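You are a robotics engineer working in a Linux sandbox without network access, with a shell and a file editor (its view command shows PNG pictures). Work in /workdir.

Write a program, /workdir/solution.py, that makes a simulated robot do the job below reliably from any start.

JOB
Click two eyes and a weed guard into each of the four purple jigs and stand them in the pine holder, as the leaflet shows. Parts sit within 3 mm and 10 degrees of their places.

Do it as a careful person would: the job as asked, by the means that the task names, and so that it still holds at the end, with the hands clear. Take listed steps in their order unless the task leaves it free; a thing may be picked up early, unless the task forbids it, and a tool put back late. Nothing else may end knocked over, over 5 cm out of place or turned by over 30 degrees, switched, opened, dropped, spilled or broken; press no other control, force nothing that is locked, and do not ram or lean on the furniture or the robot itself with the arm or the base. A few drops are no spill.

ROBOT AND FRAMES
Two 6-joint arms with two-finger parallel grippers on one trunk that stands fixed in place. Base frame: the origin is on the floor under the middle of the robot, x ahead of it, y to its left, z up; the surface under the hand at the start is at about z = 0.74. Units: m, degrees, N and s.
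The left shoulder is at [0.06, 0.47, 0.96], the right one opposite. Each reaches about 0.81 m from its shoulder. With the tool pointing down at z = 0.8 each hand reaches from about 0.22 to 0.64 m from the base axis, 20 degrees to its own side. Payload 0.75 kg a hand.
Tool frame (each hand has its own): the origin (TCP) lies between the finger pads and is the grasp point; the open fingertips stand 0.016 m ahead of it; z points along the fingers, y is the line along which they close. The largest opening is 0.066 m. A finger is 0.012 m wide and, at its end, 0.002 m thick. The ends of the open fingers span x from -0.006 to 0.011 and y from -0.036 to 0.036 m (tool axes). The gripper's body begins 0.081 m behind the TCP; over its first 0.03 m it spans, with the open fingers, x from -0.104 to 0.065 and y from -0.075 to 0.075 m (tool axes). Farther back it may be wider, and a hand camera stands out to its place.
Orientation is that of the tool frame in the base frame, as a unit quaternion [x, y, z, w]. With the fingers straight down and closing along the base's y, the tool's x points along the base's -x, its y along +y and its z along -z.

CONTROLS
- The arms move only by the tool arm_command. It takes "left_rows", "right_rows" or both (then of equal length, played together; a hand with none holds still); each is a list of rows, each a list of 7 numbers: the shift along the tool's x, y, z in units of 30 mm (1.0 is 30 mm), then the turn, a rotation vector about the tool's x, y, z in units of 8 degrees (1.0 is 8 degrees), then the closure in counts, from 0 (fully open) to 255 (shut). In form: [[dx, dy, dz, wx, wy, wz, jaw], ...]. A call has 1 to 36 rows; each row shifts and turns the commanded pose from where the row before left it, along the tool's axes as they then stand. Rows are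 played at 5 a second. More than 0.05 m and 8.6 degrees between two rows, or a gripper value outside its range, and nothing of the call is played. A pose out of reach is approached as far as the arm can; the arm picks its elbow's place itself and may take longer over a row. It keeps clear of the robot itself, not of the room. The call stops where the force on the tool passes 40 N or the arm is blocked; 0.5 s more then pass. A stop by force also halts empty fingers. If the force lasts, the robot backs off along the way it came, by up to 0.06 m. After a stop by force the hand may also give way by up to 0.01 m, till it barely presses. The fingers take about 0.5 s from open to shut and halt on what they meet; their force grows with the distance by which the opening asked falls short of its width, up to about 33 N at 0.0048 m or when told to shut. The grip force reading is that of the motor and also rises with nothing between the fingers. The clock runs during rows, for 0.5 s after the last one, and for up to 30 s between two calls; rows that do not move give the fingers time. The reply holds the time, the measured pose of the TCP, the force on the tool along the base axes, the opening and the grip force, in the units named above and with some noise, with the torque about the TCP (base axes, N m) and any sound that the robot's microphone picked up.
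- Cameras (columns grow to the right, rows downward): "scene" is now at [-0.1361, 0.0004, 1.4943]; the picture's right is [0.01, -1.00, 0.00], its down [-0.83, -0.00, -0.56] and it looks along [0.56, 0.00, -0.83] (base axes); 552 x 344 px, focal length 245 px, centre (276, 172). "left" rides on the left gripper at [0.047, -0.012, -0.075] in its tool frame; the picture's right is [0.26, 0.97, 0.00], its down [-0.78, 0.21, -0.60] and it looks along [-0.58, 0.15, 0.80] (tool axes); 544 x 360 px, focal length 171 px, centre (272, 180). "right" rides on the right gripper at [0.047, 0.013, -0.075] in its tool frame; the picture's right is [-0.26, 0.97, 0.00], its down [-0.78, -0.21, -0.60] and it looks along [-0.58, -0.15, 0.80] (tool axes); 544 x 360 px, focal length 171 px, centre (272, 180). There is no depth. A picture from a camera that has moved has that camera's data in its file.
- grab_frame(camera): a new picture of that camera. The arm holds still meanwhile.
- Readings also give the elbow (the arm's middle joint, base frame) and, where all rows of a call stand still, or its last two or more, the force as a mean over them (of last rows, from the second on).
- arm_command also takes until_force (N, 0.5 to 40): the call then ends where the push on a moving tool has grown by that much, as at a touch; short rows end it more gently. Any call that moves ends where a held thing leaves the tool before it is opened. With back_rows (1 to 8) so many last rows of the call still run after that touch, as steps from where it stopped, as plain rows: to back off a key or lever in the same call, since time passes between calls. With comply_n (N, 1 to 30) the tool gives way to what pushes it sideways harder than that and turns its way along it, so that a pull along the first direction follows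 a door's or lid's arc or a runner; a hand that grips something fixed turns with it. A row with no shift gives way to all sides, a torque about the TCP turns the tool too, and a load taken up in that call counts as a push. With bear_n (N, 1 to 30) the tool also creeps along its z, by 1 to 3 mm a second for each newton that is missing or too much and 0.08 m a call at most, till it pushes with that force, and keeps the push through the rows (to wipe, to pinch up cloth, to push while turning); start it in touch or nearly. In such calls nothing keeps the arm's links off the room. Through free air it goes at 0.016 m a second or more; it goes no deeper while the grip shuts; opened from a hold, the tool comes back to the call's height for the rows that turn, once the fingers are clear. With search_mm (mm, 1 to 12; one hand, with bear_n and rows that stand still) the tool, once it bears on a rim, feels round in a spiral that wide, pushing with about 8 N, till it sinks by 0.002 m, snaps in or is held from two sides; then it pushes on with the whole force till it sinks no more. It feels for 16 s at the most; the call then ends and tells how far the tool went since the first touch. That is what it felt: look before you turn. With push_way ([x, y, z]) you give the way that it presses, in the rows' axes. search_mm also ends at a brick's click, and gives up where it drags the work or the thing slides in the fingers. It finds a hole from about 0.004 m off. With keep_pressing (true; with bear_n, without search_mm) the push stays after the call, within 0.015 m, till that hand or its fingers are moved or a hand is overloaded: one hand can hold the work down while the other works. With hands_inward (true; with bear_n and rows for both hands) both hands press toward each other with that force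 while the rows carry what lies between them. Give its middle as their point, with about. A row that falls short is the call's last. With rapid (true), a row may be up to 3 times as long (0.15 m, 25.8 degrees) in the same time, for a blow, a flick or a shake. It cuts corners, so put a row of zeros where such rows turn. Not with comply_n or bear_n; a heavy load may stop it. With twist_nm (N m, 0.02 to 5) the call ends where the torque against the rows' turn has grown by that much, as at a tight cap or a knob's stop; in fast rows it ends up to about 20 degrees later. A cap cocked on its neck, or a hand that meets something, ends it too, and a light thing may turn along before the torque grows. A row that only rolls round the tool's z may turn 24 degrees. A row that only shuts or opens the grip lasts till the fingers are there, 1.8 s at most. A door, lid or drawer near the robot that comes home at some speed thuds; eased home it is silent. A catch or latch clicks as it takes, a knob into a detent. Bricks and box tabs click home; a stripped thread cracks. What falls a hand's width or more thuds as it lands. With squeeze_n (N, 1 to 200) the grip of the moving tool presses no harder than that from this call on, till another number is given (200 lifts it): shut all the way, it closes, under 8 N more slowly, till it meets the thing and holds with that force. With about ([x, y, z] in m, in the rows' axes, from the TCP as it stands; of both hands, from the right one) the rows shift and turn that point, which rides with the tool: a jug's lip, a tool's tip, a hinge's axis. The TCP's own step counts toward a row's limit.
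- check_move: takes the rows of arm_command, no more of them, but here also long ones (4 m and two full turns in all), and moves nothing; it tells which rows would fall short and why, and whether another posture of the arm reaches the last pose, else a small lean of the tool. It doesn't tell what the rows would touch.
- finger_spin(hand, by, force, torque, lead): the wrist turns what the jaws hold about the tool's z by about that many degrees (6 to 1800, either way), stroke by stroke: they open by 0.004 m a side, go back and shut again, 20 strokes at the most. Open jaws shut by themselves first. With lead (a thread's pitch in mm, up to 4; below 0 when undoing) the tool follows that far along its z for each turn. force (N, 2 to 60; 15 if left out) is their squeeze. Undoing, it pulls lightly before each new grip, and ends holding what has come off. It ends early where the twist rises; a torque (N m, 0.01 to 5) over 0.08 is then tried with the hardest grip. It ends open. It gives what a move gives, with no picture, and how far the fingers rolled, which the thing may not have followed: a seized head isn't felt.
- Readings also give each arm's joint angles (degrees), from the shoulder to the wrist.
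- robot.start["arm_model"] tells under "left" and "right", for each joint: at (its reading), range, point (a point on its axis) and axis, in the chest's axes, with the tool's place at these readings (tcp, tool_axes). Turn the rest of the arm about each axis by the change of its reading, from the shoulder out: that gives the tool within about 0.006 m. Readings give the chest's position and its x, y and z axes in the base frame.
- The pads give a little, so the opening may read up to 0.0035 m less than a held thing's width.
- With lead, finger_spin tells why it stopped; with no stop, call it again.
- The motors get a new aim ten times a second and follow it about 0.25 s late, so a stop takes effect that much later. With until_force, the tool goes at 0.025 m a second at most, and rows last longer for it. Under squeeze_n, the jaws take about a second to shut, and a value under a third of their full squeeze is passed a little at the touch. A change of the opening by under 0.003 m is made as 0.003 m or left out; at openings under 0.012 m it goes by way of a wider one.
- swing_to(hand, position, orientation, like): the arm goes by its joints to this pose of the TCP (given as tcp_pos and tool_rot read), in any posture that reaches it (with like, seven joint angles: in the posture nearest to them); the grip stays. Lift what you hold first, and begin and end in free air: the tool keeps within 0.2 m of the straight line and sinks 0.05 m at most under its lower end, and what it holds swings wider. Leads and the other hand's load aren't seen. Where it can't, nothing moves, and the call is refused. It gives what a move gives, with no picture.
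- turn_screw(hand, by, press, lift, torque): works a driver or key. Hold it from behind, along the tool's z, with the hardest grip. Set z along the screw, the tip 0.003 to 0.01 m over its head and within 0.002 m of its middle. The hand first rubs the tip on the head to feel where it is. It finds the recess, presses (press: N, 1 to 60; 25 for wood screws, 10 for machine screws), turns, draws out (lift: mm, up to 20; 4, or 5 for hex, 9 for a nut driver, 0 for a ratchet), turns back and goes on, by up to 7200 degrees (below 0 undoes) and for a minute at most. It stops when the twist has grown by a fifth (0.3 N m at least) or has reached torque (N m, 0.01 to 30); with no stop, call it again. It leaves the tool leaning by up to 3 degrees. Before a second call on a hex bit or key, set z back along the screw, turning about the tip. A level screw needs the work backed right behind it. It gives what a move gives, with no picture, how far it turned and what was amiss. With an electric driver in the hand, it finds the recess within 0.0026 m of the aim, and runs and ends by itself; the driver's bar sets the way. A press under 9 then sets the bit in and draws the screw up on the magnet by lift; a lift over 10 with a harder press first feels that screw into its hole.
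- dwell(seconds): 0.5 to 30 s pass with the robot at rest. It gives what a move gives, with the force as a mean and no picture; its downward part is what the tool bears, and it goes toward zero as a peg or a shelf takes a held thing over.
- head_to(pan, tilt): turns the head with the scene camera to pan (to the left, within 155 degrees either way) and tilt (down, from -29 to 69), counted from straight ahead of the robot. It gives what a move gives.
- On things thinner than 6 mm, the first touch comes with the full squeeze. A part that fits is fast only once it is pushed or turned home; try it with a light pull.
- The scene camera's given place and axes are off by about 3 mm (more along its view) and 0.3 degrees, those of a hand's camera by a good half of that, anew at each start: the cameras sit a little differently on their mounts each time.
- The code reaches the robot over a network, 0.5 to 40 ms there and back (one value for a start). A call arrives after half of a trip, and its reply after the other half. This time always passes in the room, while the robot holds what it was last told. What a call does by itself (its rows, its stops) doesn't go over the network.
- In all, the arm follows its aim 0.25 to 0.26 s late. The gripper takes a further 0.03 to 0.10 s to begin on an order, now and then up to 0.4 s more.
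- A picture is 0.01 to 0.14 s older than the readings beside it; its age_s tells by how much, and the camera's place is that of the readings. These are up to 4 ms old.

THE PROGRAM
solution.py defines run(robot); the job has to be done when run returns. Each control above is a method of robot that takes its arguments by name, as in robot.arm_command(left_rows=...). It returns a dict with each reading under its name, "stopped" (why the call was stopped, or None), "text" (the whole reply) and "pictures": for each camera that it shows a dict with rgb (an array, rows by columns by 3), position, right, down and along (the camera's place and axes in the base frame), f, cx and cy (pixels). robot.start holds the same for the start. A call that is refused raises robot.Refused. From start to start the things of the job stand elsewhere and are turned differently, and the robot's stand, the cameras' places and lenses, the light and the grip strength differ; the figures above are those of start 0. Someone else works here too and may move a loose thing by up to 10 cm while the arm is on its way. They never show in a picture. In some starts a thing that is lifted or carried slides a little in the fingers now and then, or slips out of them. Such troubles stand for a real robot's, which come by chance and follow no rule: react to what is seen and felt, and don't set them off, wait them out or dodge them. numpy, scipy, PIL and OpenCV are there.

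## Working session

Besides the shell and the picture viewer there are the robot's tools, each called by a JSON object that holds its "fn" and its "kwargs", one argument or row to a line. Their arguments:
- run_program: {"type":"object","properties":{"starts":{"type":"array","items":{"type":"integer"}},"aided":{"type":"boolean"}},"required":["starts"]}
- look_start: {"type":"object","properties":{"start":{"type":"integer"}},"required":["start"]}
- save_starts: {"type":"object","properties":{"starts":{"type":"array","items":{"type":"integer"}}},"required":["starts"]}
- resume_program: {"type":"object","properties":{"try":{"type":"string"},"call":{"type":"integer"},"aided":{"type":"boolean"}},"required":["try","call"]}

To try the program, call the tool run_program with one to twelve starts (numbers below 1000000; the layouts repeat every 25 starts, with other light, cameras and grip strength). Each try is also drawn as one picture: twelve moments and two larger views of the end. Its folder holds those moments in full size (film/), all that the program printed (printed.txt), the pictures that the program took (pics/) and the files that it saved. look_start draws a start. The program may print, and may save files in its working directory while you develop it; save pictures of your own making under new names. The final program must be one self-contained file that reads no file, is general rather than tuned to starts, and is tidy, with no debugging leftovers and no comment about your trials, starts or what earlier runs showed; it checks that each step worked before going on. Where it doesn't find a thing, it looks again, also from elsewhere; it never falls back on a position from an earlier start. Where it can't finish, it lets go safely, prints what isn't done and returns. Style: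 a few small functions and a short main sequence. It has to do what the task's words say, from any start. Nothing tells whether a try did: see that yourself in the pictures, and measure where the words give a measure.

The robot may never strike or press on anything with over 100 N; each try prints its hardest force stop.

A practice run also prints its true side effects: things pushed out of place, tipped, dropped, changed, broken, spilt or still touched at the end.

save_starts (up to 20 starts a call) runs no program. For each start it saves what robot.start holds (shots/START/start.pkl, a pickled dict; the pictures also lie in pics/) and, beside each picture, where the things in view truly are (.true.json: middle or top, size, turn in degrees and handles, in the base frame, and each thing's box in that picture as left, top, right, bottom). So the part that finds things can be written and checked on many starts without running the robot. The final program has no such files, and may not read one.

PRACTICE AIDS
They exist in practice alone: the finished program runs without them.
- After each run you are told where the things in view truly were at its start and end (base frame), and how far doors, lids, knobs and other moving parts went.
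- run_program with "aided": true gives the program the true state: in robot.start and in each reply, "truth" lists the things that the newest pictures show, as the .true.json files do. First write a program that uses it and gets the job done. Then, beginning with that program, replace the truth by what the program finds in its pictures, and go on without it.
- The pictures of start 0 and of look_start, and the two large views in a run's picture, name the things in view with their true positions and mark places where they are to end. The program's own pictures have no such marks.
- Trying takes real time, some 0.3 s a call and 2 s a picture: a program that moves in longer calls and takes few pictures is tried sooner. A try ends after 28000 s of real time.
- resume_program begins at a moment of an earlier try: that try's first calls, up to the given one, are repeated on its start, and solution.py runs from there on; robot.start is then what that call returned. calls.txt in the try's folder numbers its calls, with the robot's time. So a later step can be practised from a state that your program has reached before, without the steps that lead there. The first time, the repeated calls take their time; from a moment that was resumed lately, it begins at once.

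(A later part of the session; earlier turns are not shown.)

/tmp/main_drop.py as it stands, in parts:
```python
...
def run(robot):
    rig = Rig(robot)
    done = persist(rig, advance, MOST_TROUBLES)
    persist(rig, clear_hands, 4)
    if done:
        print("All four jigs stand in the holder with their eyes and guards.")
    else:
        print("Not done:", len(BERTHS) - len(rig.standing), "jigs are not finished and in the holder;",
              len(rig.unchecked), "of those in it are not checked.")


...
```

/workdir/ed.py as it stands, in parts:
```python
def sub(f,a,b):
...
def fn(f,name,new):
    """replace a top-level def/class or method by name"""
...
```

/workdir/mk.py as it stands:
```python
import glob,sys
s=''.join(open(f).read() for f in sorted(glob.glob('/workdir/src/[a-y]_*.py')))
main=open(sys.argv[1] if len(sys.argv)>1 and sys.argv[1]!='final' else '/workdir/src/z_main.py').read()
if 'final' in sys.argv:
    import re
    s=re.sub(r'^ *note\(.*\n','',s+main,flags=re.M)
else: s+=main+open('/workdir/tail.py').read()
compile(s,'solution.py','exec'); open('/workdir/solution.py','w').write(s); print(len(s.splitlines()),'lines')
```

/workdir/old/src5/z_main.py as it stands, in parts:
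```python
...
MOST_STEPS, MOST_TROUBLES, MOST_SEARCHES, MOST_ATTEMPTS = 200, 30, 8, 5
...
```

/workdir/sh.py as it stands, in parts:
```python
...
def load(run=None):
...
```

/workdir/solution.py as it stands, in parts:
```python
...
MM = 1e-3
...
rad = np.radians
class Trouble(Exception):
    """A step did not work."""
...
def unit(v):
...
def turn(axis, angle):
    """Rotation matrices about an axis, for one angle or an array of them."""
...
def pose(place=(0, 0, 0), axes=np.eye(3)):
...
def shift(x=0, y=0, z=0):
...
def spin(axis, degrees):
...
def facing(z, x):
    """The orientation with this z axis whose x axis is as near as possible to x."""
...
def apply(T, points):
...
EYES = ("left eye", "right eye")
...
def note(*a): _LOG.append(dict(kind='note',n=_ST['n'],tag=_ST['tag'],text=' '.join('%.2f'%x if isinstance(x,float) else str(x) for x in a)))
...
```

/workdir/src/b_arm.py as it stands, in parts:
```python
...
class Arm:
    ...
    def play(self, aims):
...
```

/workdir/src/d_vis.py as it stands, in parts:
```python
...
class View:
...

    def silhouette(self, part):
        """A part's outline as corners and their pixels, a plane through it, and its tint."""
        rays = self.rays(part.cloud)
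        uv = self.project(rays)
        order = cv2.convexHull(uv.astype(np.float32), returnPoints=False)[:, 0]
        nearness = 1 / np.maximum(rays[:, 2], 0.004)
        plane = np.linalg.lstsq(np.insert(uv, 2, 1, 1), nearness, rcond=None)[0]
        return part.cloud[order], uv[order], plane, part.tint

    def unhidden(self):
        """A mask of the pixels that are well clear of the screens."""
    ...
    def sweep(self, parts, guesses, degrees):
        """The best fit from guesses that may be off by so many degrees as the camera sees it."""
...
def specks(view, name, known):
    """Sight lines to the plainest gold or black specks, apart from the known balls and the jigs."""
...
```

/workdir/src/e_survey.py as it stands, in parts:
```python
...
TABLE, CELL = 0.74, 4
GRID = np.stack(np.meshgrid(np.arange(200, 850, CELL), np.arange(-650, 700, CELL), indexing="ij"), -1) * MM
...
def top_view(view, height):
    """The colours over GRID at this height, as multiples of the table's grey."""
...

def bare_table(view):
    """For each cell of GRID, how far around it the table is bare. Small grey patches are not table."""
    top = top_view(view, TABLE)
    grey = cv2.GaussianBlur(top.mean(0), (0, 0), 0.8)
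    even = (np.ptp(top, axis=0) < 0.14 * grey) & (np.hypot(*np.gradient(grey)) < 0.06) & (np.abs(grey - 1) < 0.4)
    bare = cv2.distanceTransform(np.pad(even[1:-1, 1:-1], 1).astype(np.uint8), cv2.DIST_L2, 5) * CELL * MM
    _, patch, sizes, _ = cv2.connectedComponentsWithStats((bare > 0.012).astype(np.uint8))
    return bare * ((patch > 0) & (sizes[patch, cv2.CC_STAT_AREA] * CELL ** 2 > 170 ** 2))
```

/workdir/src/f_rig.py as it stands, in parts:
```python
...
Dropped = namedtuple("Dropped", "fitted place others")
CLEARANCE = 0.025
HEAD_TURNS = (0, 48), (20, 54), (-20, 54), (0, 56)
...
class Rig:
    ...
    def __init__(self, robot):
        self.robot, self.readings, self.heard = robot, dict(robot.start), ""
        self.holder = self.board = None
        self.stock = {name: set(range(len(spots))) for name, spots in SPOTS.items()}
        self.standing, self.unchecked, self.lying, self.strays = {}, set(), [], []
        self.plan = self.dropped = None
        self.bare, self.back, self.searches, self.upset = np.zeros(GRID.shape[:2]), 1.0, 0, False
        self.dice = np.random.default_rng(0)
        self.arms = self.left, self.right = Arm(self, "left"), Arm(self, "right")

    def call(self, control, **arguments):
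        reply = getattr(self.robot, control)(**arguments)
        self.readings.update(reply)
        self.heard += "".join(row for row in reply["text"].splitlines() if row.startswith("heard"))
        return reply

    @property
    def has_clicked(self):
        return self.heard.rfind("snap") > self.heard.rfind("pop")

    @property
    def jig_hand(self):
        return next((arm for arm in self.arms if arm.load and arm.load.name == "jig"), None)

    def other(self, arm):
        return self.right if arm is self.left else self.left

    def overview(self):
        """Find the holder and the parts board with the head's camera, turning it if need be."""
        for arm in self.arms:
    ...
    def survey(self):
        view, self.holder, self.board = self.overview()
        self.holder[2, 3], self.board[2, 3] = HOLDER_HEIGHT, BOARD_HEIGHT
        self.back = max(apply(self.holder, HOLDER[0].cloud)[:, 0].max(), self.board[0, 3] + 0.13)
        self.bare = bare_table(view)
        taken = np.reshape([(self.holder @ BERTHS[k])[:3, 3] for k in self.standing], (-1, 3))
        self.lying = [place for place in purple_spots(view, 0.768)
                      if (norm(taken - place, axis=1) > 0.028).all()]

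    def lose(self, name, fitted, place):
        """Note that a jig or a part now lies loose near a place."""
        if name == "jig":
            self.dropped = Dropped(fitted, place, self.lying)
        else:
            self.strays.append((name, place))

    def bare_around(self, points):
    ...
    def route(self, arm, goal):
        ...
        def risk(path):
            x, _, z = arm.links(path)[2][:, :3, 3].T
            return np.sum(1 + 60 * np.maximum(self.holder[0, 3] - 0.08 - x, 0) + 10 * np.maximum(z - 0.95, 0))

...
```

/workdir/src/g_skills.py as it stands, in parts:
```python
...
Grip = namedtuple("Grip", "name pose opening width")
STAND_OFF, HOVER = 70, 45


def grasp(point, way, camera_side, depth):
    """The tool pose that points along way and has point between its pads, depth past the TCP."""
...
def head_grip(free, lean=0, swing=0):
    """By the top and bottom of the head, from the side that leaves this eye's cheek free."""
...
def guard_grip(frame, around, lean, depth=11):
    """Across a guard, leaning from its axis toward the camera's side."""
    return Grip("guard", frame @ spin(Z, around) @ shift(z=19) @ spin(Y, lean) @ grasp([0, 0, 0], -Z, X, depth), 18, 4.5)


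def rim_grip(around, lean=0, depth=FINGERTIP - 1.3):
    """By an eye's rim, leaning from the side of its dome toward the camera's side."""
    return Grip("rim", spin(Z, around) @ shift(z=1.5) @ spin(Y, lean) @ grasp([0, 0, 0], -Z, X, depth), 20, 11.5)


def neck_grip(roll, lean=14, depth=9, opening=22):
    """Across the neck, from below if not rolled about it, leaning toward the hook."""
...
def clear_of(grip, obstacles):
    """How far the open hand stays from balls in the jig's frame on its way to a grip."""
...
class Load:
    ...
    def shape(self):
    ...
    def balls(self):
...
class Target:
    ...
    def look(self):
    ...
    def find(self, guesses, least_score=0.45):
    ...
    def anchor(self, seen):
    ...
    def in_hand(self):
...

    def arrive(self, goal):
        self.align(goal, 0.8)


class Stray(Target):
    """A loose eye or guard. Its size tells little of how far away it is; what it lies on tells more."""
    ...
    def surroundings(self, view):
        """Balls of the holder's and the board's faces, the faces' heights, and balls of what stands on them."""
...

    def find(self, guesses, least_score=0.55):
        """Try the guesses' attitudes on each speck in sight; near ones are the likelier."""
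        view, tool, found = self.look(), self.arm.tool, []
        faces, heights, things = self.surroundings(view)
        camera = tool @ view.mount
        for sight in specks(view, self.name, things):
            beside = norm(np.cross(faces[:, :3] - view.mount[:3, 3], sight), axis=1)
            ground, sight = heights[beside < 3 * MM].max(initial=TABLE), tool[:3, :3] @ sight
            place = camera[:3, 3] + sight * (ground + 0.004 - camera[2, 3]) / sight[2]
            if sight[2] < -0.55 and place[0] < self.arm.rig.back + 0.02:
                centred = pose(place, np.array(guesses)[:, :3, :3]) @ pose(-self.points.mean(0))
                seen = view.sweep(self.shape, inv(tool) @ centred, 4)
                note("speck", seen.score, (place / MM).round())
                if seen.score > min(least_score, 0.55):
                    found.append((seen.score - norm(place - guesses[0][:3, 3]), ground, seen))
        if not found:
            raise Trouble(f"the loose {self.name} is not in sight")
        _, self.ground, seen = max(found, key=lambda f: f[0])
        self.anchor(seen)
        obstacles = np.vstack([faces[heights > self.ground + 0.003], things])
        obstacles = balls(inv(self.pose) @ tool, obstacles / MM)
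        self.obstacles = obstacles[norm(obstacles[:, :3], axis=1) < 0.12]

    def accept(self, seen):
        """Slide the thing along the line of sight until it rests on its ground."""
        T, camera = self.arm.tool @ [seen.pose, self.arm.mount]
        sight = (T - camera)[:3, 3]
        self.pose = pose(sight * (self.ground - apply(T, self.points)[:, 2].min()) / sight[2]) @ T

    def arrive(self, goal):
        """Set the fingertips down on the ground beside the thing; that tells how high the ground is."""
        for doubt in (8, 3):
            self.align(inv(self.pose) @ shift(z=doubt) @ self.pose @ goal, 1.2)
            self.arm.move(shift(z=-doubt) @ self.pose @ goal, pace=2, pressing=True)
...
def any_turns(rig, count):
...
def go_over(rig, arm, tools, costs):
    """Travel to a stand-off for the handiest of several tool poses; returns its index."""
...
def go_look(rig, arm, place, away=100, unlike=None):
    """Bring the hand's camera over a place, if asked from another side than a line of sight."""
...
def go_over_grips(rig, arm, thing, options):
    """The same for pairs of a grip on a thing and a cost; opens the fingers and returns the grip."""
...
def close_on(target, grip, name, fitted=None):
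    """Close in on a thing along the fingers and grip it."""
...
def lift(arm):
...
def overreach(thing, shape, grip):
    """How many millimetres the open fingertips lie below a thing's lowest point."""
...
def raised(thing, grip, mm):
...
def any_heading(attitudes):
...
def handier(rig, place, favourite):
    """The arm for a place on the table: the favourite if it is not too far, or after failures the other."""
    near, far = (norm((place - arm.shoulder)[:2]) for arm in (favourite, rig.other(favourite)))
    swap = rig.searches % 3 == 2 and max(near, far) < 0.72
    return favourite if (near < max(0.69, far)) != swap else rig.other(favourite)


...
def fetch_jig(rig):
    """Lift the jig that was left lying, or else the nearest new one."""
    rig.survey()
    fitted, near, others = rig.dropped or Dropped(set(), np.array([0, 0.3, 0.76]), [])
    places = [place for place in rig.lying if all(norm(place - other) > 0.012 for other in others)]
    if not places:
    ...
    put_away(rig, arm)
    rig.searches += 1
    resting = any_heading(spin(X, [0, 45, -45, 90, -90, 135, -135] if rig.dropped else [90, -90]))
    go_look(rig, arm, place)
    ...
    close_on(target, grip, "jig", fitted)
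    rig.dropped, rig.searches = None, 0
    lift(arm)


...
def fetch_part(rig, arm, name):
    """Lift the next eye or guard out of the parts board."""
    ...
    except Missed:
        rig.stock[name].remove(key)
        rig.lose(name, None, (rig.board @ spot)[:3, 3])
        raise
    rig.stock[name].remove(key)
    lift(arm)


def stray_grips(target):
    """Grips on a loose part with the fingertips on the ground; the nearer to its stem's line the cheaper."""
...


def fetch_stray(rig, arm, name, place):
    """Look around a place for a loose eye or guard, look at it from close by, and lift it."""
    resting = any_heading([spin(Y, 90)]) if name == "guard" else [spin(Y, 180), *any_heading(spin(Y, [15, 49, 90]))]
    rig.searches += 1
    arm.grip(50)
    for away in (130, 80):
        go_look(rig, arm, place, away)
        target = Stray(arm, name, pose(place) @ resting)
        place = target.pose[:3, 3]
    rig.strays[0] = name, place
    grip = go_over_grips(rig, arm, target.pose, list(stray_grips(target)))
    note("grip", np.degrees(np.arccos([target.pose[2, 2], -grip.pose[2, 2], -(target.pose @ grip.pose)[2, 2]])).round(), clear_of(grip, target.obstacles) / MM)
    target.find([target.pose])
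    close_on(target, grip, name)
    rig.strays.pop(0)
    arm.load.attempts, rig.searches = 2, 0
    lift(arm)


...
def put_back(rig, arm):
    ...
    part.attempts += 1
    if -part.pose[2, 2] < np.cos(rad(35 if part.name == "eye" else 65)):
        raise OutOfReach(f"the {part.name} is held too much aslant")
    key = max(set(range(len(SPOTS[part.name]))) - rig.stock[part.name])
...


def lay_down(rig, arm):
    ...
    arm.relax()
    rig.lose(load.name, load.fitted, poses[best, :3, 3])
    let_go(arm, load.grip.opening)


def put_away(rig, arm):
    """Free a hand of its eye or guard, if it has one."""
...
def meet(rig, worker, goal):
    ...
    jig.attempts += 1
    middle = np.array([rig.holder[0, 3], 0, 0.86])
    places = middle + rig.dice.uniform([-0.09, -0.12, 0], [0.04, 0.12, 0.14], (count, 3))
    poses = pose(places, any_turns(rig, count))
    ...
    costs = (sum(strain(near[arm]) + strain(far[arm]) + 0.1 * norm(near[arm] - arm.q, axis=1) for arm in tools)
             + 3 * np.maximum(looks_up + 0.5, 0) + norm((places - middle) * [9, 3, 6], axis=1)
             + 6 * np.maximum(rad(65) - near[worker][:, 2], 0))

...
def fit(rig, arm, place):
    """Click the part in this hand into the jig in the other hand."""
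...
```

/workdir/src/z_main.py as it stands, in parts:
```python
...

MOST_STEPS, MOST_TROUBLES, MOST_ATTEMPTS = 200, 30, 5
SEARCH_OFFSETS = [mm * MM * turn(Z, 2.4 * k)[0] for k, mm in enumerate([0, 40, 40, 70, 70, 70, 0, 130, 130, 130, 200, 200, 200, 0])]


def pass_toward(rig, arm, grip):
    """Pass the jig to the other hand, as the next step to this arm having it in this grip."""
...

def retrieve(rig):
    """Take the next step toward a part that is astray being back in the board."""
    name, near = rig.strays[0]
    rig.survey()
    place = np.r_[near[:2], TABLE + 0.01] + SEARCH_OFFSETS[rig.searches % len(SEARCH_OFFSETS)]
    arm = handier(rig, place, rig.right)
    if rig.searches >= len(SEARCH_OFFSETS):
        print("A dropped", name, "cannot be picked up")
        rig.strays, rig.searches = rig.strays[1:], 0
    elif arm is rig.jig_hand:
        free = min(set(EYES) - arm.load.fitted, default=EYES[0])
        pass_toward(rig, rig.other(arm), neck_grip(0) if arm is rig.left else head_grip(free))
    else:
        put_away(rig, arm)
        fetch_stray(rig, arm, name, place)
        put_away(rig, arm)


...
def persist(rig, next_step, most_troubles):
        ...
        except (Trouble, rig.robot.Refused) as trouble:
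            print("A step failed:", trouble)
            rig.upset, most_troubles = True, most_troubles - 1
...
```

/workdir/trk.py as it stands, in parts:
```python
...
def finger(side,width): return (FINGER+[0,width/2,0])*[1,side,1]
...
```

```bash
cd /workdir && cat ed.py && python - <<'E'
from ed import *
fn('d_vis.py','specks','''def specks(view, name):
    """Sight lines to the gold or black specks that are not on a jig, and how plain each one is."""
    r, g, b = np.moveaxis(view.rgb + 15, 2, 0)
    free = view.unhidden() * (cv2.dilate((b + 0.3 * r) / g, np.ones((15, 15))) < 1.75)
    shade = np.log(g / b if name == "eye" else 1 / g)
    contrast = cv2.morphologyEx(shade, cv2.MORPH_TOPHAT, np.ones((23, 23)))
    mass = np.clip(contrast - 0.15, 0, 1) * np.clip(shade - np.percentile(shade[:150], 30) - 0.2, 0, 0.6) * free
    blur, least = (4, 0.004) if name == "eye" else (10, 0.03)
    mass = cv2.GaussianBlur(mass, (0, 0), blur)
    v, u = np.nonzero((mass == cv2.dilate(mass, np.ones((15, 15)))) & (mass > least))
    return zip(unit(np.insert(np.c_[u, v] - view.centre, 2, view.focal, 1) @ view.mount[:3, :3].T), mass[v, u])
''')
sub('e_survey.py','''def bare_table(view):''','''def novelty(before, now, name):
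    """How far each cell of GRID has turned gold or black between two top views, against the noise."""
    old, new = (np.log((g + 0.3) / (b + 0.3) if name == "eye" else 2 / (g + 0.3)) for _, g, b in (before, now))
    change = cv2.GaussianBlur(np.minimum(new - old, new + 0.03), (0, 0), 1 if name == "eye" else 2)
    return np.maximum(change, 0) / (np.percentile(np.abs(change), 80) + 1e-4)


def bare_table(view):''')
sub('f_rig.py','''CLEARANCE = 0.025''','''Loose = namedtuple("Loose", "name place spread")
CLEARANCE = 0.025''')
sub('f_rig.py','''        self.standing, self.unchecked, self.lying, self.strays = {}, set(), [], []
        self.plan = self.dropped = None
        self.bare, self.back, self.searches, self.upset = np.zeros(GRID.shape[:2]), 1.0, 0, False
''','''        self.standing, self.unchecked, self.missed = {}, set(), set()
        self.lying, self.strays, self.searched = [], [], []
        self.plan = self.dropped = self.top = self.tidy_top = None
        self.bare, self.back, self.attempts, self.upset = np.zeros(GRID.shape[:2]), 1.0, 0, False
''')
sub('f_rig.py','''        self.bare = bare_table(view)
''','''        self.bare, self.top = bare_table(view), top_view(view, 0.75)
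        if not self.strays:
            self.tidy_top = self.top
''')
sub('f_rig.py','''    def lose(self, name, fitted, place):
        """Note that a jig or a part now lies loose near a place."""
        if name == "jig":
            self.dropped = Dropped(fitted, place, self.lying)
        else:
            self.strays.append((name, place))
''','''    def lose(self, name, fitted, place, spread=0.12):
        """Note that a jig or a part now lies loose near a place."""
        if name == "jig":
            self.dropped = Dropped(fitted, place, self.lying)
        else:
            self.strays.append(Loose(name, place, spread))

    def likeliest_place(self, stray):
        """Where to look next for a loose part: near where it was lost, and where the table has changed."""
        odds = 1 + (novelty(self.tidy_top, self.top, stray.name) / 3) ** 4
        odds /= 1 + (norm(GRID - stray.place[:2], axis=-1) / stray.spread) ** 2
        odds *= (np.abs(GRID - [self.holder[0, 3], 0]) < [0.22, 0.55]).all(-1)
        for place in self.searched:
            odds[norm(GRID - place[:2], axis=-1) < 0.05] *= 0.03
        return np.r_[GRID.reshape(-1, 2)[odds.argmax()], TABLE + 0.01]
''')
sub('f_rig.py','''    def other(self, arm):''','''    @property
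    def middle(self):
        """The place to work over: well inside the table's front edge, and within reach of both hands."""
        return np.array([min(self.holder[0, 3], self.holder[0, 3] / 2 + 0.23), 0, 0.86])

    def other(self, arm):''')
sub('f_rig.py','np.maximum(self.holder[0, 3] - 0.08 - x, 0)','np.maximum(self.middle[0] - 0.06 - x, 0)')
sub('g_skills.py','''    middle = np.array([rig.holder[0, 3], 0, 0.86])
    places = middle + rig.dice.uniform([-0.09, -0.12, 0], [0.04, 0.12, 0.14], (count, 3))''','''    places = rig.middle + rig.dice.uniform([-0.07, -0.12, 0], [0.05, 0.12, 0.14], (count, 3))''')
sub('g_skills.py','norm((places - middle) * [9, 3, 6], axis=1)','norm((places - rig.middle) * [9, 3, 6], axis=1)')
s=open('src/g_skills.py').read()
a=s.index('    def find(self, guesses, least_score=0.55):'); b=s.index('    def arrive(self, goal):\n        """Set the fingertips')
s=s[:a]+'''    def find(self, guesses, least_score=0.55):
        """Try the guesses' attitudes on the specks near their place that are not known things."""
        view, tool, found = self.look(), self.arm.tool, []
        faces, heights, things = self.surroundings(view)
        camera = (tool @ view.mount)[:3, 3]
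        for ray, plainness in specks(view, self.name):
            ground, sight = heights[view.crosses(ray, faces, 0.5)].max(initial=TABLE), tool[:3, :3] @ ray
            place = camera + sight * (ground + 0.004 - camera[2]) / sight[2]
            miss = norm((place - guesses[0][:3, 3])[:2])
            if miss < 0.06 and not view.crosses(ray, things, 3).any():
                centred = pose(place, np.array(guesses)[:, :3, :3]) @ pose(-self.points.mean(0))
                seen = view.sweep(self.shape, inv(tool) @ centred, 4)
                note("speck", seen.score, float(plainness), (place / MM).round())
                if seen.score > min(least_score, 0.55):
                    found.append((seen.score + 2 * plainness - 3 * miss, ground, seen))
        if not found:
            raise Trouble(f"the loose {self.name} is not in sight")
        _, self.ground, seen = max(found, key=lambda f: f[0])
        self.anchor(seen)
        obstacles = np.vstack([faces[heights > self.ground + 0.003], things])
        obstacles = balls(inv(self.pose) @ tool, obstacles / MM)
        self.obstacles = obstacles[norm(obstacles[:, :3], axis=1) < 0.12]

    def accept(self, seen):
        """Slide the thing along the lines of sight until it rests on its ground."""
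        T, camera = self.arm.tool @ [seen.pose, self.arm.mount]
        sight = (T - camera)[:3, 3]
        if self.name == "guard":
            level = np.cross(np.cross(sight, T[:3, 2]), Z)
            T = pose(T[:3, 3]) @ facing(level * np.sign(level @ T[:3, 2]), T[:3, 0])
        self.pose = pose(sight * (self.ground - apply(T, self.points)[:, 2].min()) / sight[2]) @ T

'''+s[b:]
open('src/g_skills.py','w').write(s)
sub('d_vis.py','''    def silhouette(self, part):''','''    def crosses(self, sight, table, margin):
        """Which of some balls a line of sight passes within a margin of millimetres."""
        return norm(np.cross(table[:, :3] - self.mount[:3, 3], sight), axis=1) < table[:, 3] + margin * MM

    def silhouette(self, part):''')
sub('g_skills.py','swap = rig.searches % 3 == 2','swap = rig.attempts % 3 == 2')
sub('g_skills.py','''    rig.searches += 1
    resting = any_heading(spin(X,''','''    rig.attempts += 1
    resting = any_heading(spin(X,''')
sub('g_skills.py','rig.dropped, rig.searches = None, 0','rig.dropped, rig.attempts = None, 0')
sub('g_skills.py','''        rig.stock[name].remove(key)
        rig.lose(name, None, (rig.board @ spot)[:3, 3])
        raise
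''','''        if (name, key) in rig.missed:
            rig.stock[name].remove(key)
            rig.lose(name, None, (rig.board @ spot)[:3, 3])
        rig.missed ^= {(name, key)}
        raise
''')
fn('g_skills.py','stray_grips','''def slant(in_hand):
    """In degrees: how far a held part's stem leans as in a grip's lean, and how far toward a finger."""
    x, y, z = in_hand[:3, 2]
    return np.degrees([np.arctan2(-x, -z), np.arcsin(abs(y))])


def stray_grips(target):
    """Grips on a loose part with the fingertips on the ground; the more like the usual one the cheaper."""
    arm, thing = target.arm, target.pose
    usual, most_askew = (rim_grip(0), 90) if target.name == "eye" else (guard_grip(pose(), 0, 45), 25)
    point = (thing @ shift(z=RIM if target.name == "eye" else SHAFT))[:3, 3]
    for heading, tilt in product(range(0, 360, 5), range(-48, 49, 4)):
        tool = pose(point) @ spin(Z, heading) @ spin(Y, tilt) @ grasp([0, 0, 0], -Z, X, 10)
        lean, askew = slant(inv(tool) @ thing) - slant(inv(usual.pose))
        if askew < most_askew and unit((thing - tool @ arm.mount)[:3, 3])[2] < -0.65:
            grip = usual._replace(pose=inv(thing) @ tool, opening=usual.opening + min(askew, 25) / 5)
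            grip = raised(thing, grip, overreach(thing, target.shape, grip))
            room = clear_of(grip, target.obstacles) / MM
            if room > -4:
                luck = arm.rig.dice.uniform(0, 0.2 * arm.rig.attempts)
                yield grip, abs(lean) / 8 + 5 * np.sqrt(max(askew - 4, 0)) + max(3 - room, 0) + luck
''')
fn('g_skills.py','fetch_stray','''def fetch_stray(rig, arm, name, place):
    """Look around a place for a loose eye or guard, and lift it."""
    resting = any_heading([spin(Y, 90)]) if name == "guard" else [spin(Y, 180), *any_heading(spin(Y, [15, 49, 90]))]
    rig.searched.append(place)
    arm.grip(50)
    go_look(rig, arm, place, 85)
    target = Stray(arm, name, pose(place) @ resting)
    rig.strays[0], rig.searched = Loose(name, target.pose[:3, 3], 0.02), []
    rig.attempts += 1
    grip = go_over_grips(rig, arm, target.pose, list(stray_grips(target)))
    note("grip", np.degrees(np.arccos([target.pose[2, 2], -(target.pose @ grip.pose)[2, 2]])).round(), slant(inv(grip.pose)).round(), round(clear_of(grip, target.obstacles) / MM))
    target.find([target.pose])
    close_on(target, grip, name)
    rig.strays, rig.attempts = rig.strays[1:], 0
    lift(arm)
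    note("slant", slant(arm.load.pose).round())
    arm.load.grip = grip._replace(pose=inv(arm.load.pose))
''')
sub('g_skills.py','STAND_OFF, HOVER = 70, 45\n','STAND_OFF, HOVER = 70, 45\nRIM, SHAFT = 1.5, 19\n')
sub('g_skills.py','shift(z=19)','shift(z=SHAFT)')
sub('g_skills.py','shift(z=1.5)','shift(z=RIM)')
sub('g_skills.py','''    if -part.pose[2, 2] < np.cos(rad(35 if part.name == "eye" else 65)):
''','''    if (np.abs(slant(part.pose)) > [35 if part.name == "eye" else 49, 10]).any():
''')
sub('g_skills.py','rig.lose(load.name, load.fitted, poses[best, :3, 3])','rig.lose(load.name, load.fitted, poses[best, :3, 3], 0.03)')
sub('z_main.py','''MOST_STEPS, MOST_TROUBLES, MOST_ATTEMPTS = 200, 30, 5
SEARCH_OFFSETS = [mm * MM * turn(Z, 2.4 * k)[0] for k, mm in enumerate([0, 40, 40, 70, 70, 70, 0, 130, 130, 130, 200, 200, 200, 0])]
''','''MOST_STEPS, MOST_TROUBLES, MOST_ATTEMPTS, MOST_SEARCHES = 200, 40, 5, 15
''')
fn('z_main.py','retrieve','''def retrieve(rig):
    """Take the next step toward a part that is astray being ready for use again."""
    rig.survey()
    name, place = rig.strays[0].name, rig.likeliest_place(rig.strays[0])
    arm = handier(rig, place, rig.right)
    if max(rig.attempts, len(rig.searched)) >= MOST_SEARCHES:
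        print("A dropped", name, "cannot be picked up")
        rig.strays, rig.searched, rig.attempts = rig.strays[1:], [], 0
    elif arm is rig.jig_hand:
        free = min(set(EYES) - arm.load.fitted, default=EYES[0])
        pass_toward(rig, rig.other(arm), neck_grip(0) if arm is rig.left else head_grip(free))
    else:
        put_away(rig, arm)
        fetch_stray(rig, arm, name, place)
        if not (name == "guard" and arm is rig.right and 0 < slant(arm.load.pose)[0] < 78):
            put_away(rig, arm)
''')
E
grep -n "searches" src/*.py; python mk.py && python -m pyflakes solution.py 2>&1 | head
```

```text
def sub(f,a,b):
    f='/workdir/src/'+f if not f.startswith('/') else f
    s=open(f).read(); assert s.count(a)==1,(f,a,s.count(a)); open(f,'w').write(s.replace(a,b))
def fn(f,name,new):
    """replace a top-level def/class or method by name"""
    import re
    f='/workdir/src/'+f; s=open(f).read()
    m=re.search(r'^( *)(def|class) '+name+r'\b.*?(?=\n\n+(?:(?!\1 )[ ]*[^ \n])|\Z)',s,flags=re.M|re.S); assert m,name
    s=s[:m.start()]+new.strip('\n')+(s[m.end():] or '\n\n\n'); open(f,'w').write(s)
1800 lines
python3.13: No module named pyflakes
```

```bash
cd /workdir && python - <<'E'
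from ed import *
sub('g_skills.py','''            grip = usual._replace(pose=inv(thing) @ tool, opening=usual.opening + min(askew, 25) / 5)
''','''            play = min(askew / 20, 1.25)
            grip = Grip(usual.name, inv(thing) @ tool, usual.opening + 4 * play, usual.width - play)
''')
E
cat > /tmp/drop3.py <<'E'
# fault injection with a jig in the left hand: drop an eye, retrieve; drop a guard, retrieve, fit it
import sys
m=open('/workdir/src/z_main.py').read()
m+='''

KINDS=%r
def _drop(rig,name):
    arm=rig.right
    if not arm.load: fetch_part(rig,arm,name)
    d=np.random.default_rng(int(abs(rig.robot.start['left_tcp_pos'][0])*1e4)+_ST['n'])
    place=rig.middle+d.uniform([-.04,-.1,.03],[.04,.05,.11])
    tools=pose(place,any_turns(rig,20000)); go_over(rig,arm,tools@shift(z=70),3*np.abs(tools[:,2,2]+.4))
    load=arm.load; arm.load=None; arm.grip(26); arm.play([arm.aim]*3); arm.grip(0); arm.load=load
    _todo.pop(0); raise Trouble('injected drop')
_todo=list(KINDS); _advance=advance
def advance(rig):
    h=rig.jig_hand
    if rig.strays or rig.dropped or not h or any(a.load and a.load.attempts>=MOST_ATTEMPTS for a in rig.arms): _advance(rig)
    elif h is not rig.left or h.load.grip.name not in EYES or h.needs_new_grip: pass_toward(rig,rig.left,head_grip(EYES[0]))
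    elif rig.right.load and (rig.right.load.name=='eye' or rig.right.needs_new_grip): put_away(rig,rig.right)
    elif rig.right.load: fit(rig,rig.right,'guard')
    elif _todo and _ST['n']<400: _drop(rig,_todo[0])
    else: print('stock',{k:len(v) for k,v in rig.stock.items()},h.load.fitted,_ST['n']); return True
    return _ST['n']>600
def clear_hands(rig): return True
'''%(sys.argv[1:],)
m=m.replace('print("A step failed:", trouble)','pass').replace('print("All four jigs stand in the holder with their eyes and guards.")','pass')
open('/tmp/main_drop.py','w').write(m)
E
python /tmp/drop3.py eye guard eye && python mk.py /tmp/main_drop.py
```

```text
1823 lines
```

{"fn": "run_program", "kwargs": {
  "starts": [105,106,107,109,112,113,115,116],
  "aided": true
}}

```text
start 105: the program ran to its end; ended at 1064 s after 709 calls; force stops 0; side effects: wj jig1 is still touched; picture: runs/033_start105/film.png
truly, at the start (base frame, m): pine jig holder middle [0.582, 0.08, 0.756], turned -169.0 degrees; musky jig middle [0.534, 0.373, 0.764], turned -67.0 degrees; musky jig middle [0.576, 0.384, 0.764], turned -72.0 degrees; musky jig middle [0.621, 0.407, 0.764], turned -65.0 degrees; musky jig middle [0.663, 0.417, 0.764], turned -70.0 degrees; stem eye middle [0.482, -0.135, 0.763], turned -75.0 degrees; stem eye middle [0.492, -0.173, 0.763], turned -75.0 degrees; stem eye middle [0.503, -0.212, 0.763], turned -75.0 degrees; jig board middle [0.59, 0.396, 0.747], turned -69.0 degrees; eye and guard board middle [0.56, -0.175, 0.752], turned -75.0 degrees
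truly, at the end (base frame, m): pine jig holder middle [0.582, 0.08, 0.756], turned -169.0 degrees; musky jig middle [0.511, 0.014, 0.929], turned -17.0 degrees; musky jig middle [0.576, 0.384, 0.764], turned -72.0 degrees; musky jig middle [0.621, 0.407, 0.764], turned -65.0 degrees; musky jig middle [0.663, 0.417, 0.764], turned -70.0 degrees; stem eye middle [0.483, -0.133, 0.763], turned -178.0 degrees; stem eye middle [0.536, -0.119, 0.763], turned -75.0 degrees; long weed guard middle [0.551, -0.015, 0.743], turned 0.0 degrees; stem eye middle [0.493, -0.172, 0.763], turned -75.0 degrees; stem eye middle [0.546, -0.158, 0.763], turned -75.0 degrees; long weed guard middle [0.613, -0.137, 0.785], turned -73.0 degrees; stem eye middle [0.504, -0.211, 0.763], turned -75.0 degrees; stem eye middle [0.557, -0.196, 0.763], turned -75.0 degrees; long weed guard middle [0.625, -0.18, 0.785], turned -75.0 degrees; eye and guard board middle [0.561, -0.174, 0.752], turned -75.0 degrees; jig leaflet middle [0.888, 0.038, 0.873], turned -101.0 degrees
calls 709

start 106: the program ran to its end; ended at 793 s after 473 calls; force stops 0; side effects: wj eye a1 on the floor; wj jig1 is still touched; picture: runs/033_start106/film.png
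truly, at the start (base frame, m): pine jig holder middle [0.611, 0.048, 0.756], turned 77.0 degrees; musky jig middle [0.473, 0.377, 0.764], turned -112.0 degrees; musky jig middle [0.51, 0.355, 0.764], turned -117.0 degrees; musky jig middle [0.558, 0.339, 0.764], turned -110.0 degrees; musky jig middle [0.595, 0.317, 0.764], turned -115.0 degrees; stem eye middle [0.466, -0.233, 0.763], turned -84.0 degrees; stem eye middle [0.471, -0.273, 0.763], turned -84.0 degrees; long weed guard middle [0.595, -0.258, 0.785], turned -84.0 degrees; stem eye middle [0.475, -0.313, 0.763], turned -84.0 degrees; long weed guard middle [0.599, -0.302, 0.785], turned -84.0 degrees; eye and guard board middle [0.537, -0.286, 0.752], turned -84.0 degrees; jig board middle [0.528, 0.353, 0.747], turned -114.0 degrees
truly, at the end (base frame, m): pine jig holder middle [0.611, 0.048, 0.756], turned 77.0 degrees; musky jig middle [0.556, 0.475, 0.94], turned 1.0 degrees; musky jig middle [0.51, 0.355, 0.764], turned -117.0 degrees; musky jig middle [0.558, 0.339, 0.764], turned -110.0 degrees; musky jig middle [0.595, 0.317, 0.764], turned -115.0 degrees; stem eye middle [0.522, -0.228, 0.763], turned -84.0 degrees; long weed guard middle [0.518, 0.04, 0.743], turned -133.0 degrees; stem eye middle [0.471, -0.273, 0.763], turned -84.0 degrees; stem eye middle [0.526, -0.268, 0.763], turned -84.0 degrees; long weed guard middle [0.595, -0.258, 0.785], turned -84.0 degrees; stem eye middle [0.475, -0.313, 0.763], turned -84.0 degrees; stem eye middle [0.53, -0.307, 0.763], turned -84.0 degrees; long weed guard middle [0.6, -0.302, 0.785], turned -84.0 degrees; stem eye middle [0.479, -0.353, 0.763], turned -84.0 degrees; stem eye middle [0.534, -0.347, 0.763], turned -84.0 degrees; long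 weed guard middle [0.604, -0.346, 0.785], turned -84.0 degrees
A dropped eye cannot be picked up
Not done: 4 jigs are not finished and in the holder; 0 of those in it are not checked.
calls 473

start 107: the program ran to its end; ended at 927 s after 595 calls; force stops 0; side effects: wj eye a1 on the floor; wj jig1 is still touched; picture: runs/033_start107/film.png
truly, at the start (base frame, m): pine jig holder middle [0.525, -0.017, 0.756], turned -167.0 degrees; musky jig middle [0.43, 0.292, 0.764], turned -99.0 degrees; musky jig middle [0.472, 0.28, 0.764], turned -104.0 degrees; musky jig middle [0.521, 0.275, 0.764], turned -97.0 degrees; musky jig middle [0.563, 0.262, 0.764], turned -102.0 degrees; stem eye middle [0.442, -0.216, 0.763], turned -83.0 degrees; stem eye middle [0.497, -0.209, 0.763], turned -83.0 degrees; long weed guard middle [0.566, -0.195, 0.785], turned -83.0 degrees; stem eye middle [0.447, -0.255, 0.763], turned -83.0 degrees; stem eye middle [0.502, -0.249, 0.763], turned -83.0 degrees; long weed guard middle [0.571, -0.238, 0.785], turned -83.0 degrees; stem eye middle [0.452, -0.295, 0.763], turned -83.0 degrees; stem eye middle [0.507, -0.288, 0.763], turned -83.0 degrees; long weed guard middle [0.576, -0.282, 0.785], turned -83.0 degrees; stem eye middle [0.457, -0.335, 0.763], turned -83.0 degrees; stem eye middle [0.511, -0.328, 0.763], turned -83.0 degrees
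truly, at the end (base frame, m): pine jig holder middle [0.525, -0.017, 0.756], turned -167.0 degrees; musky jig middle [0.559, 0.478, 0.946], turned 2.0 degrees; musky jig middle [0.474, 0.279, 0.764], turned -104.0 degrees; musky jig middle [0.524, 0.275, 0.764], turned -97.0 degrees; musky jig middle [0.566, 0.261, 0.764], turned -102.0 degrees; stem eye middle [0.493, -0.212, 0.763], turned -83.0 degrees; long weed guard middle [0.599, -0.201, 0.755], turned 37.0 degrees; stem eye middle [0.444, -0.259, 0.763], turned -83.0 degrees; stem eye middle [0.499, -0.252, 0.763], turned -83.0 degrees; long weed guard middle [0.533, -0.25, 0.755], turned -87.0 degrees; stem eye middle [0.45, -0.298, 0.763], turned -83.0 degrees; stem eye middle [0.504, -0.291, 0.763], turned -83.0 degrees; stem eye middle [0.455, -0.338, 0.763], turned -83.0 degrees; stem eye middle [0.509, -0.331, 0.763], turned -83.0 degrees; eye and guard board middle [0.511, -0.27, 0.752], turned -83.0 degrees; jig board middle [0.492, 0.281, 0.747], turned -101.0 degrees
A dropped eye cannot be picked up
stock {'eye': 7, 'guard': 4} set() 595
calls 595

start 109: the program ran to its end; ended at 772 s after 507 calls; force stops 0; side effects: wj jig2 is still touched; picture: runs/033_start109/film.png
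truly, at the start (base frame, m): pine jig holder middle [0.519, 0.068, 0.756], turned 12.0 degrees; musky jig middle [0.483, 0.436, 0.764], turned -89.0 degrees; musky jig middle [0.527, 0.431, 0.764], turned -94.0 degrees; musky jig middle [0.576, 0.435, 0.764], turned -87.0 degrees; musky jig middle [0.62, 0.43, 0.764], turned -92.0 degrees; stem eye middle [0.443, -0.12, 0.763], turned -101.0 degrees; stem eye middle [0.497, -0.13, 0.763], turned -101.0 degrees; long weed guard middle [0.567, -0.138, 0.785], turned -101.0 degrees; stem eye middle [0.436, -0.159, 0.763], turned -101.0 degrees; stem eye middle [0.49, -0.17, 0.763], turned -101.0 degrees; long weed guard middle [0.559, -0.181, 0.785], turned -101.0 degrees; stem eye middle [0.428, -0.198, 0.763], turned -101.0 degrees; stem eye middle [0.482, -0.209, 0.763], turned -101.0 degrees; long weed guard middle [0.551, -0.224, 0.785], turned -101.0 degrees; stem eye middle [0.421, -0.238, 0.763], turned -101.0 degrees; stem eye middle [0.475, -0.248, 0.763], turned -101.0 degrees
truly, at the end (base frame, m): pine jig holder middle [0.519, 0.068, 0.756], turned 12.0 degrees; musky jig middle [0.483, 0.436, 0.764], turned -89.0 degrees; musky jig middle [0.557, 0.473, 0.941], turned -5.0 degrees; musky jig middle [0.576, 0.435, 0.764], turned -87.0 degrees; musky jig middle [0.62, 0.43, 0.764], turned -92.0 degrees; stem eye middle [0.497, -0.131, 0.763], turned -101.0 degrees; stem eye middle [0.435, -0.16, 0.763], turned -101.0 degrees; stem eye middle [0.489, -0.17, 0.763], turned -101.0 degrees; long weed guard middle [0.558, -0.181, 0.785], turned -101.0 degrees; stem eye middle [0.428, -0.199, 0.763], turned -101.0 degrees; stem eye middle [0.482, -0.209, 0.763], turned -101.0 degrees; long weed guard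 middle [0.55, -0.224, 0.785], turned -101.0 degrees; stem eye middle [0.42, -0.239, 0.763], turned -101.0 degrees; long weed guard middle [0.542, -0.268, 0.785], turned -101.0 degrees; jig board middle [0.544, 0.436, 0.747], turned -91.0 degrees; towel tray middle [0.535, -0.657, 0.751], turned -90.0 degrees
A dropped eye cannot be picked up
stock {'eye': 7, 'guard': 4} set() 507
calls 507

start 112: the program ran to its end; ended at 776 s after 456 calls; force stops 0; side effects: wj jig1 is still touched; picture: runs/033_start112/film.png
truly, at the start (base frame, m): pine jig holder middle [0.467, 0.049, 0.756], turned 34.0 degrees; musky jig middle [0.431, 0.373, 0.764], turned -80.0 degrees; musky jig middle [0.474, 0.374, 0.764], turned -85.0 degrees; musky jig middle [0.523, 0.386, 0.764], turned -78.0 degrees; musky jig middle [0.566, 0.387, 0.764], turned -83.0 degrees; stem eye middle [0.367, -0.213, 0.763], turned -73.0 degrees; stem eye middle [0.419, -0.197, 0.763], turned -73.0 degrees; long weed guard middle [0.484, -0.171, 0.785], turned -73.0 degrees; stem eye middle [0.379, -0.252, 0.763], turned -73.0 degrees; stem eye middle [0.431, -0.235, 0.763], turned -73.0 degrees; long weed guard middle [0.497, -0.213, 0.785], turned -73.0 degrees; stem eye middle [0.391, -0.29, 0.763], turned -73.0 degrees; stem eye middle [0.443, -0.274, 0.763], turned -73.0 degrees; long weed guard middle [0.511, -0.255, 0.785], turned -73.0 degrees; stem eye middle [0.403, -0.328, 0.763], turned -73.0 degrees; stem eye middle [0.455, -0.312, 0.763], turned -73.0 degrees
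truly, at the end (base frame, m): pine jig holder middle [0.467, 0.049, 0.756], turned 34.0 degrees; musky jig middle [0.556, 0.477, 0.943], turned -4.0 degrees; musky jig middle [0.474, 0.374, 0.764], turned -85.0 degrees; musky jig middle [0.523, 0.386, 0.764], turned -78.0 degrees; musky jig middle [0.566, 0.387, 0.764], turned -83.0 degrees; stem eye middle [0.367, -0.213, 0.763], turned 92.0 degrees; stem eye middle [0.42, -0.197, 0.763], turned -73.0 degrees; long weed guard middle [0.621, 0.048, 0.743], turned -8.0 degrees; stem eye middle [0.379, -0.251, 0.763], turned -73.0 degrees; stem eye middle [0.431, -0.235, 0.763], turned -73.0 degrees; long weed guard middle [0.498, -0.212, 0.785], turned -73.0 degrees; stem eye middle [0.391, -0.289, 0.763], turned -73.0 degrees; stem eye middle [0.443, -0.273, 0.763], turned -73.0 degrees; long weed guard middle [0.511, -0.254, 0.785], turned -73.0 degrees; stem eye middle [0.403, -0.328, 0.763], turned -73.0 degrees; stem eye middle [0.455, -0.311, 0.763], turned -73.0 degrees
A dropped guard cannot be picked up
stock {'eye': 8, 'guard': 3} set() 456
calls 456

start 113: the program ran to its end; ended at 917 s after 528 calls; force stops 0; side effects: wj eye a1 on the floor; wj jig1 is still touched; picture: runs/033_start113/film.png
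truly, at the start (base frame, m): pine jig holder middle [0.52, 0.021, 0.756], turned 150.0 degrees; musky jig middle [0.476, 0.337, 0.764], turned -79.0 degrees; musky jig middle [0.519, 0.338, 0.764], turned -84.0 degrees; musky jig middle [0.568, 0.351, 0.764], turned -77.0 degrees; musky jig middle [0.611, 0.352, 0.764], turned -82.0 degrees; stem eye middle [0.421, -0.202, 0.763], turned -83.0 degrees; stem eye middle [0.475, -0.196, 0.763], turned -83.0 degrees; long weed guard middle [0.544, -0.182, 0.785], turned -83.0 degrees; stem eye middle [0.426, -0.242, 0.763], turned -83.0 degrees; stem eye middle [0.48, -0.236, 0.763], turned -83.0 degrees; long weed guard middle [0.549, -0.225, 0.785], turned -83.0 degrees; stem eye middle [0.43, -0.282, 0.763], turned -83.0 degrees; stem eye middle [0.485, -0.275, 0.763], turned -83.0 degrees; long weed guard middle [0.555, -0.269, 0.785], turned -83.0 degrees; stem eye middle [0.435, -0.321, 0.763], turned -83.0 degrees; stem eye middle [0.489, -0.315, 0.763], turned -83.0 degrees
truly, at the end (base frame, m): pine jig holder middle [0.52, 0.021, 0.756], turned 150.0 degrees; musky jig middle [0.532, -0.471, 0.93], turned -1.0 degrees; musky jig middle [0.519, 0.338, 0.764], turned -84.0 degrees; musky jig middle [0.568, 0.351, 0.764], turned -77.0 degrees; musky jig middle [0.611, 0.352, 0.764], turned -82.0 degrees; long weed guard middle [0.412, -0.02, 0.743], turned 158.0 degrees; long weed guard middle [0.549, -0.225, 0.785], turned -83.0 degrees; long weed guard middle [0.554, -0.269, 0.785], turned -83.0 degrees; stem eye middle [0.489, -0.315, 0.763], turned -83.0 degrees; long weed guard middle [0.56, -0.313, 0.785], turned -83.0 degrees; jig board middle [0.536, 0.347, 0.747], turned -81.0 degrees; eye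 and guard board middle [0.492, -0.254, 0.752], turned -83.0 degrees; towel tray middle [0.535, -0.707, 0.751], turned -90.0 degrees
A dropped eye cannot be picked up
Not done: 4 jigs are not finished and in the holder; 0 of those in it are not checked.
calls 528

start 115: the program ran to its end; ended at 754 s after 405 calls; force stops 0; side effects: wj jig1 is still touched; picture: runs/033_start115/film.png
truly, at the start (base frame, m): pine jig holder middle [0.581, 0.031, 0.756], turned -99.0 degrees; musky jig middle [0.471, 0.338, 0.764], turned -101.0 degrees; musky jig middle [0.512, 0.324, 0.764], turned -106.0 degrees; musky jig middle [0.561, 0.317, 0.764], turned -99.0 degrees; musky jig middle [0.603, 0.303, 0.764], turned -104.0 degrees; stem eye middle [0.463, -0.193, 0.763], turned -94.0 degrees; stem eye middle [0.517, -0.197, 0.763], turned -94.0 degrees; long weed guard middle [0.588, -0.195, 0.785], turned -94.0 degrees; stem eye middle [0.46, -0.233, 0.763], turned -94.0 degrees; stem eye middle [0.515, -0.237, 0.763], turned -94.0 degrees; long weed guard middle [0.585, -0.239, 0.785], turned -94.0 degrees; stem eye middle [0.458, -0.273, 0.763], turned -94.0 degrees; stem eye middle [0.512, -0.277, 0.763], turned -94.0 degrees; long weed guard middle [0.582, -0.283, 0.785], turned -94.0 degrees; stem eye middle [0.455, -0.313, 0.763], turned -94.0 degrees; long weed guard middle [0.579, -0.327, 0.785], turned -94.0 degrees
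truly, at the end (base frame, m): pine jig holder middle [0.581, 0.035, 0.756], turned -100.0 degrees; musky jig middle [0.524, 0.01, 0.909], turned -20.0 degrees; musky jig middle [0.512, 0.324, 0.764], turned -106.0 degrees; musky jig middle [0.56, 0.319, 0.764], turned -101.0 degrees; musky jig middle [0.603, 0.303, 0.764], turned -103.0 degrees; stem eye middle [0.551, 0.078, 0.765], turned 38.0 degrees; stem eye middle [0.517, -0.197, 0.763], turned -94.0 degrees; stem eye middle [0.46, -0.233, 0.763], turned -94.0 degrees; long weed guard middle [0.585, -0.239, 0.785], turned -94.0 degrees; stem eye middle [0.457, -0.273, 0.763], turned -94.0 degrees; long weed guard middle [0.579, -0.327, 0.785], turned -94.0 degrees; eye and guard board middle [0.524, -0.257, 0.752], turned -94.0 degrees; jig leaflet middle [0.808, -0.06, 0.873], turned -81.0 degrees; jig board middle [0.53, 0.325, 0.747], turned -103.0 degrees
A dropped eye cannot be picked up
stock {'eye': 7, 'guard': 4} set() 405
calls 405

start 116: the program ran to its end; ended at 1060 s after 615 calls; force stops 4, the hardest at 49 N; side effects: wj jig1 is still touched; picture: runs/033_start116/film.png
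truly, at the start (base frame, m): pine jig holder middle [0.384, 0.069, 0.756], turned -58.0 degrees; musky jig middle [0.327, 0.377, 0.764], turned -83.0 degrees; musky jig middle [0.37, 0.376, 0.764], turned -88.0 degrees; musky jig middle [0.42, 0.385, 0.764], turned -81.0 degrees; musky jig middle [0.463, 0.384, 0.764], turned -86.0 degrees; stem eye middle [0.311, -0.174, 0.763], turned -94.0 degrees; stem eye middle [0.366, -0.178, 0.763], turned -94.0 degrees; long weed guard middle [0.436, -0.176, 0.785], turned -94.0 degrees; stem eye middle [0.309, -0.214, 0.763], turned -94.0 degrees; stem eye middle [0.364, -0.218, 0.763], turned -94.0 degrees; long weed guard middle [0.433, -0.22, 0.785], turned -94.0 degrees; stem eye middle [0.306, -0.254, 0.763], turned -94.0 degrees; stem eye middle [0.361, -0.258, 0.763], turned -94.0 degrees; long weed guard middle [0.431, -0.264, 0.785], turned -94.0 degrees; stem eye middle [0.304, -0.294, 0.763], turned -94.0 degrees; stem eye middle [0.358, -0.298, 0.763], turned -94.0 degrees
truly, at the end (base frame, m): pine jig holder middle [0.384, 0.069, 0.756], turned -58.0 degrees; musky jig middle [0.56, 0.473, 0.95], turned -5.0 degrees; musky jig middle [0.37, 0.376, 0.764], turned -88.0 degrees; musky jig middle [0.42, 0.385, 0.764], turned -81.0 degrees; musky jig middle [0.463, 0.384, 0.764], turned -86.0 degrees; stem eye middle [0.386, -0.426, 0.744], turned -48.0 degrees; long weed guard middle [0.442, -0.181, 0.785], turned -97.0 degrees; stem eye middle [0.365, -0.219, 0.763], turned -95.0 degrees; stem eye middle [0.362, -0.259, 0.763], turned -95.0 degrees; stem eye middle [0.304, -0.294, 0.763], turned -95.0 degrees; stem eye middle [0.359, -0.299, 0.763], turned -95.0 degrees; eye and guard board middle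 [0.374, -0.24, 0.752], turned -95.0 degrees; towel tray middle [0.385, -0.657, 0.751], turned -90.0 degrees; jig board middle [0.387, 0.383, 0.747], turned -85.0 degrees
calls 615
```

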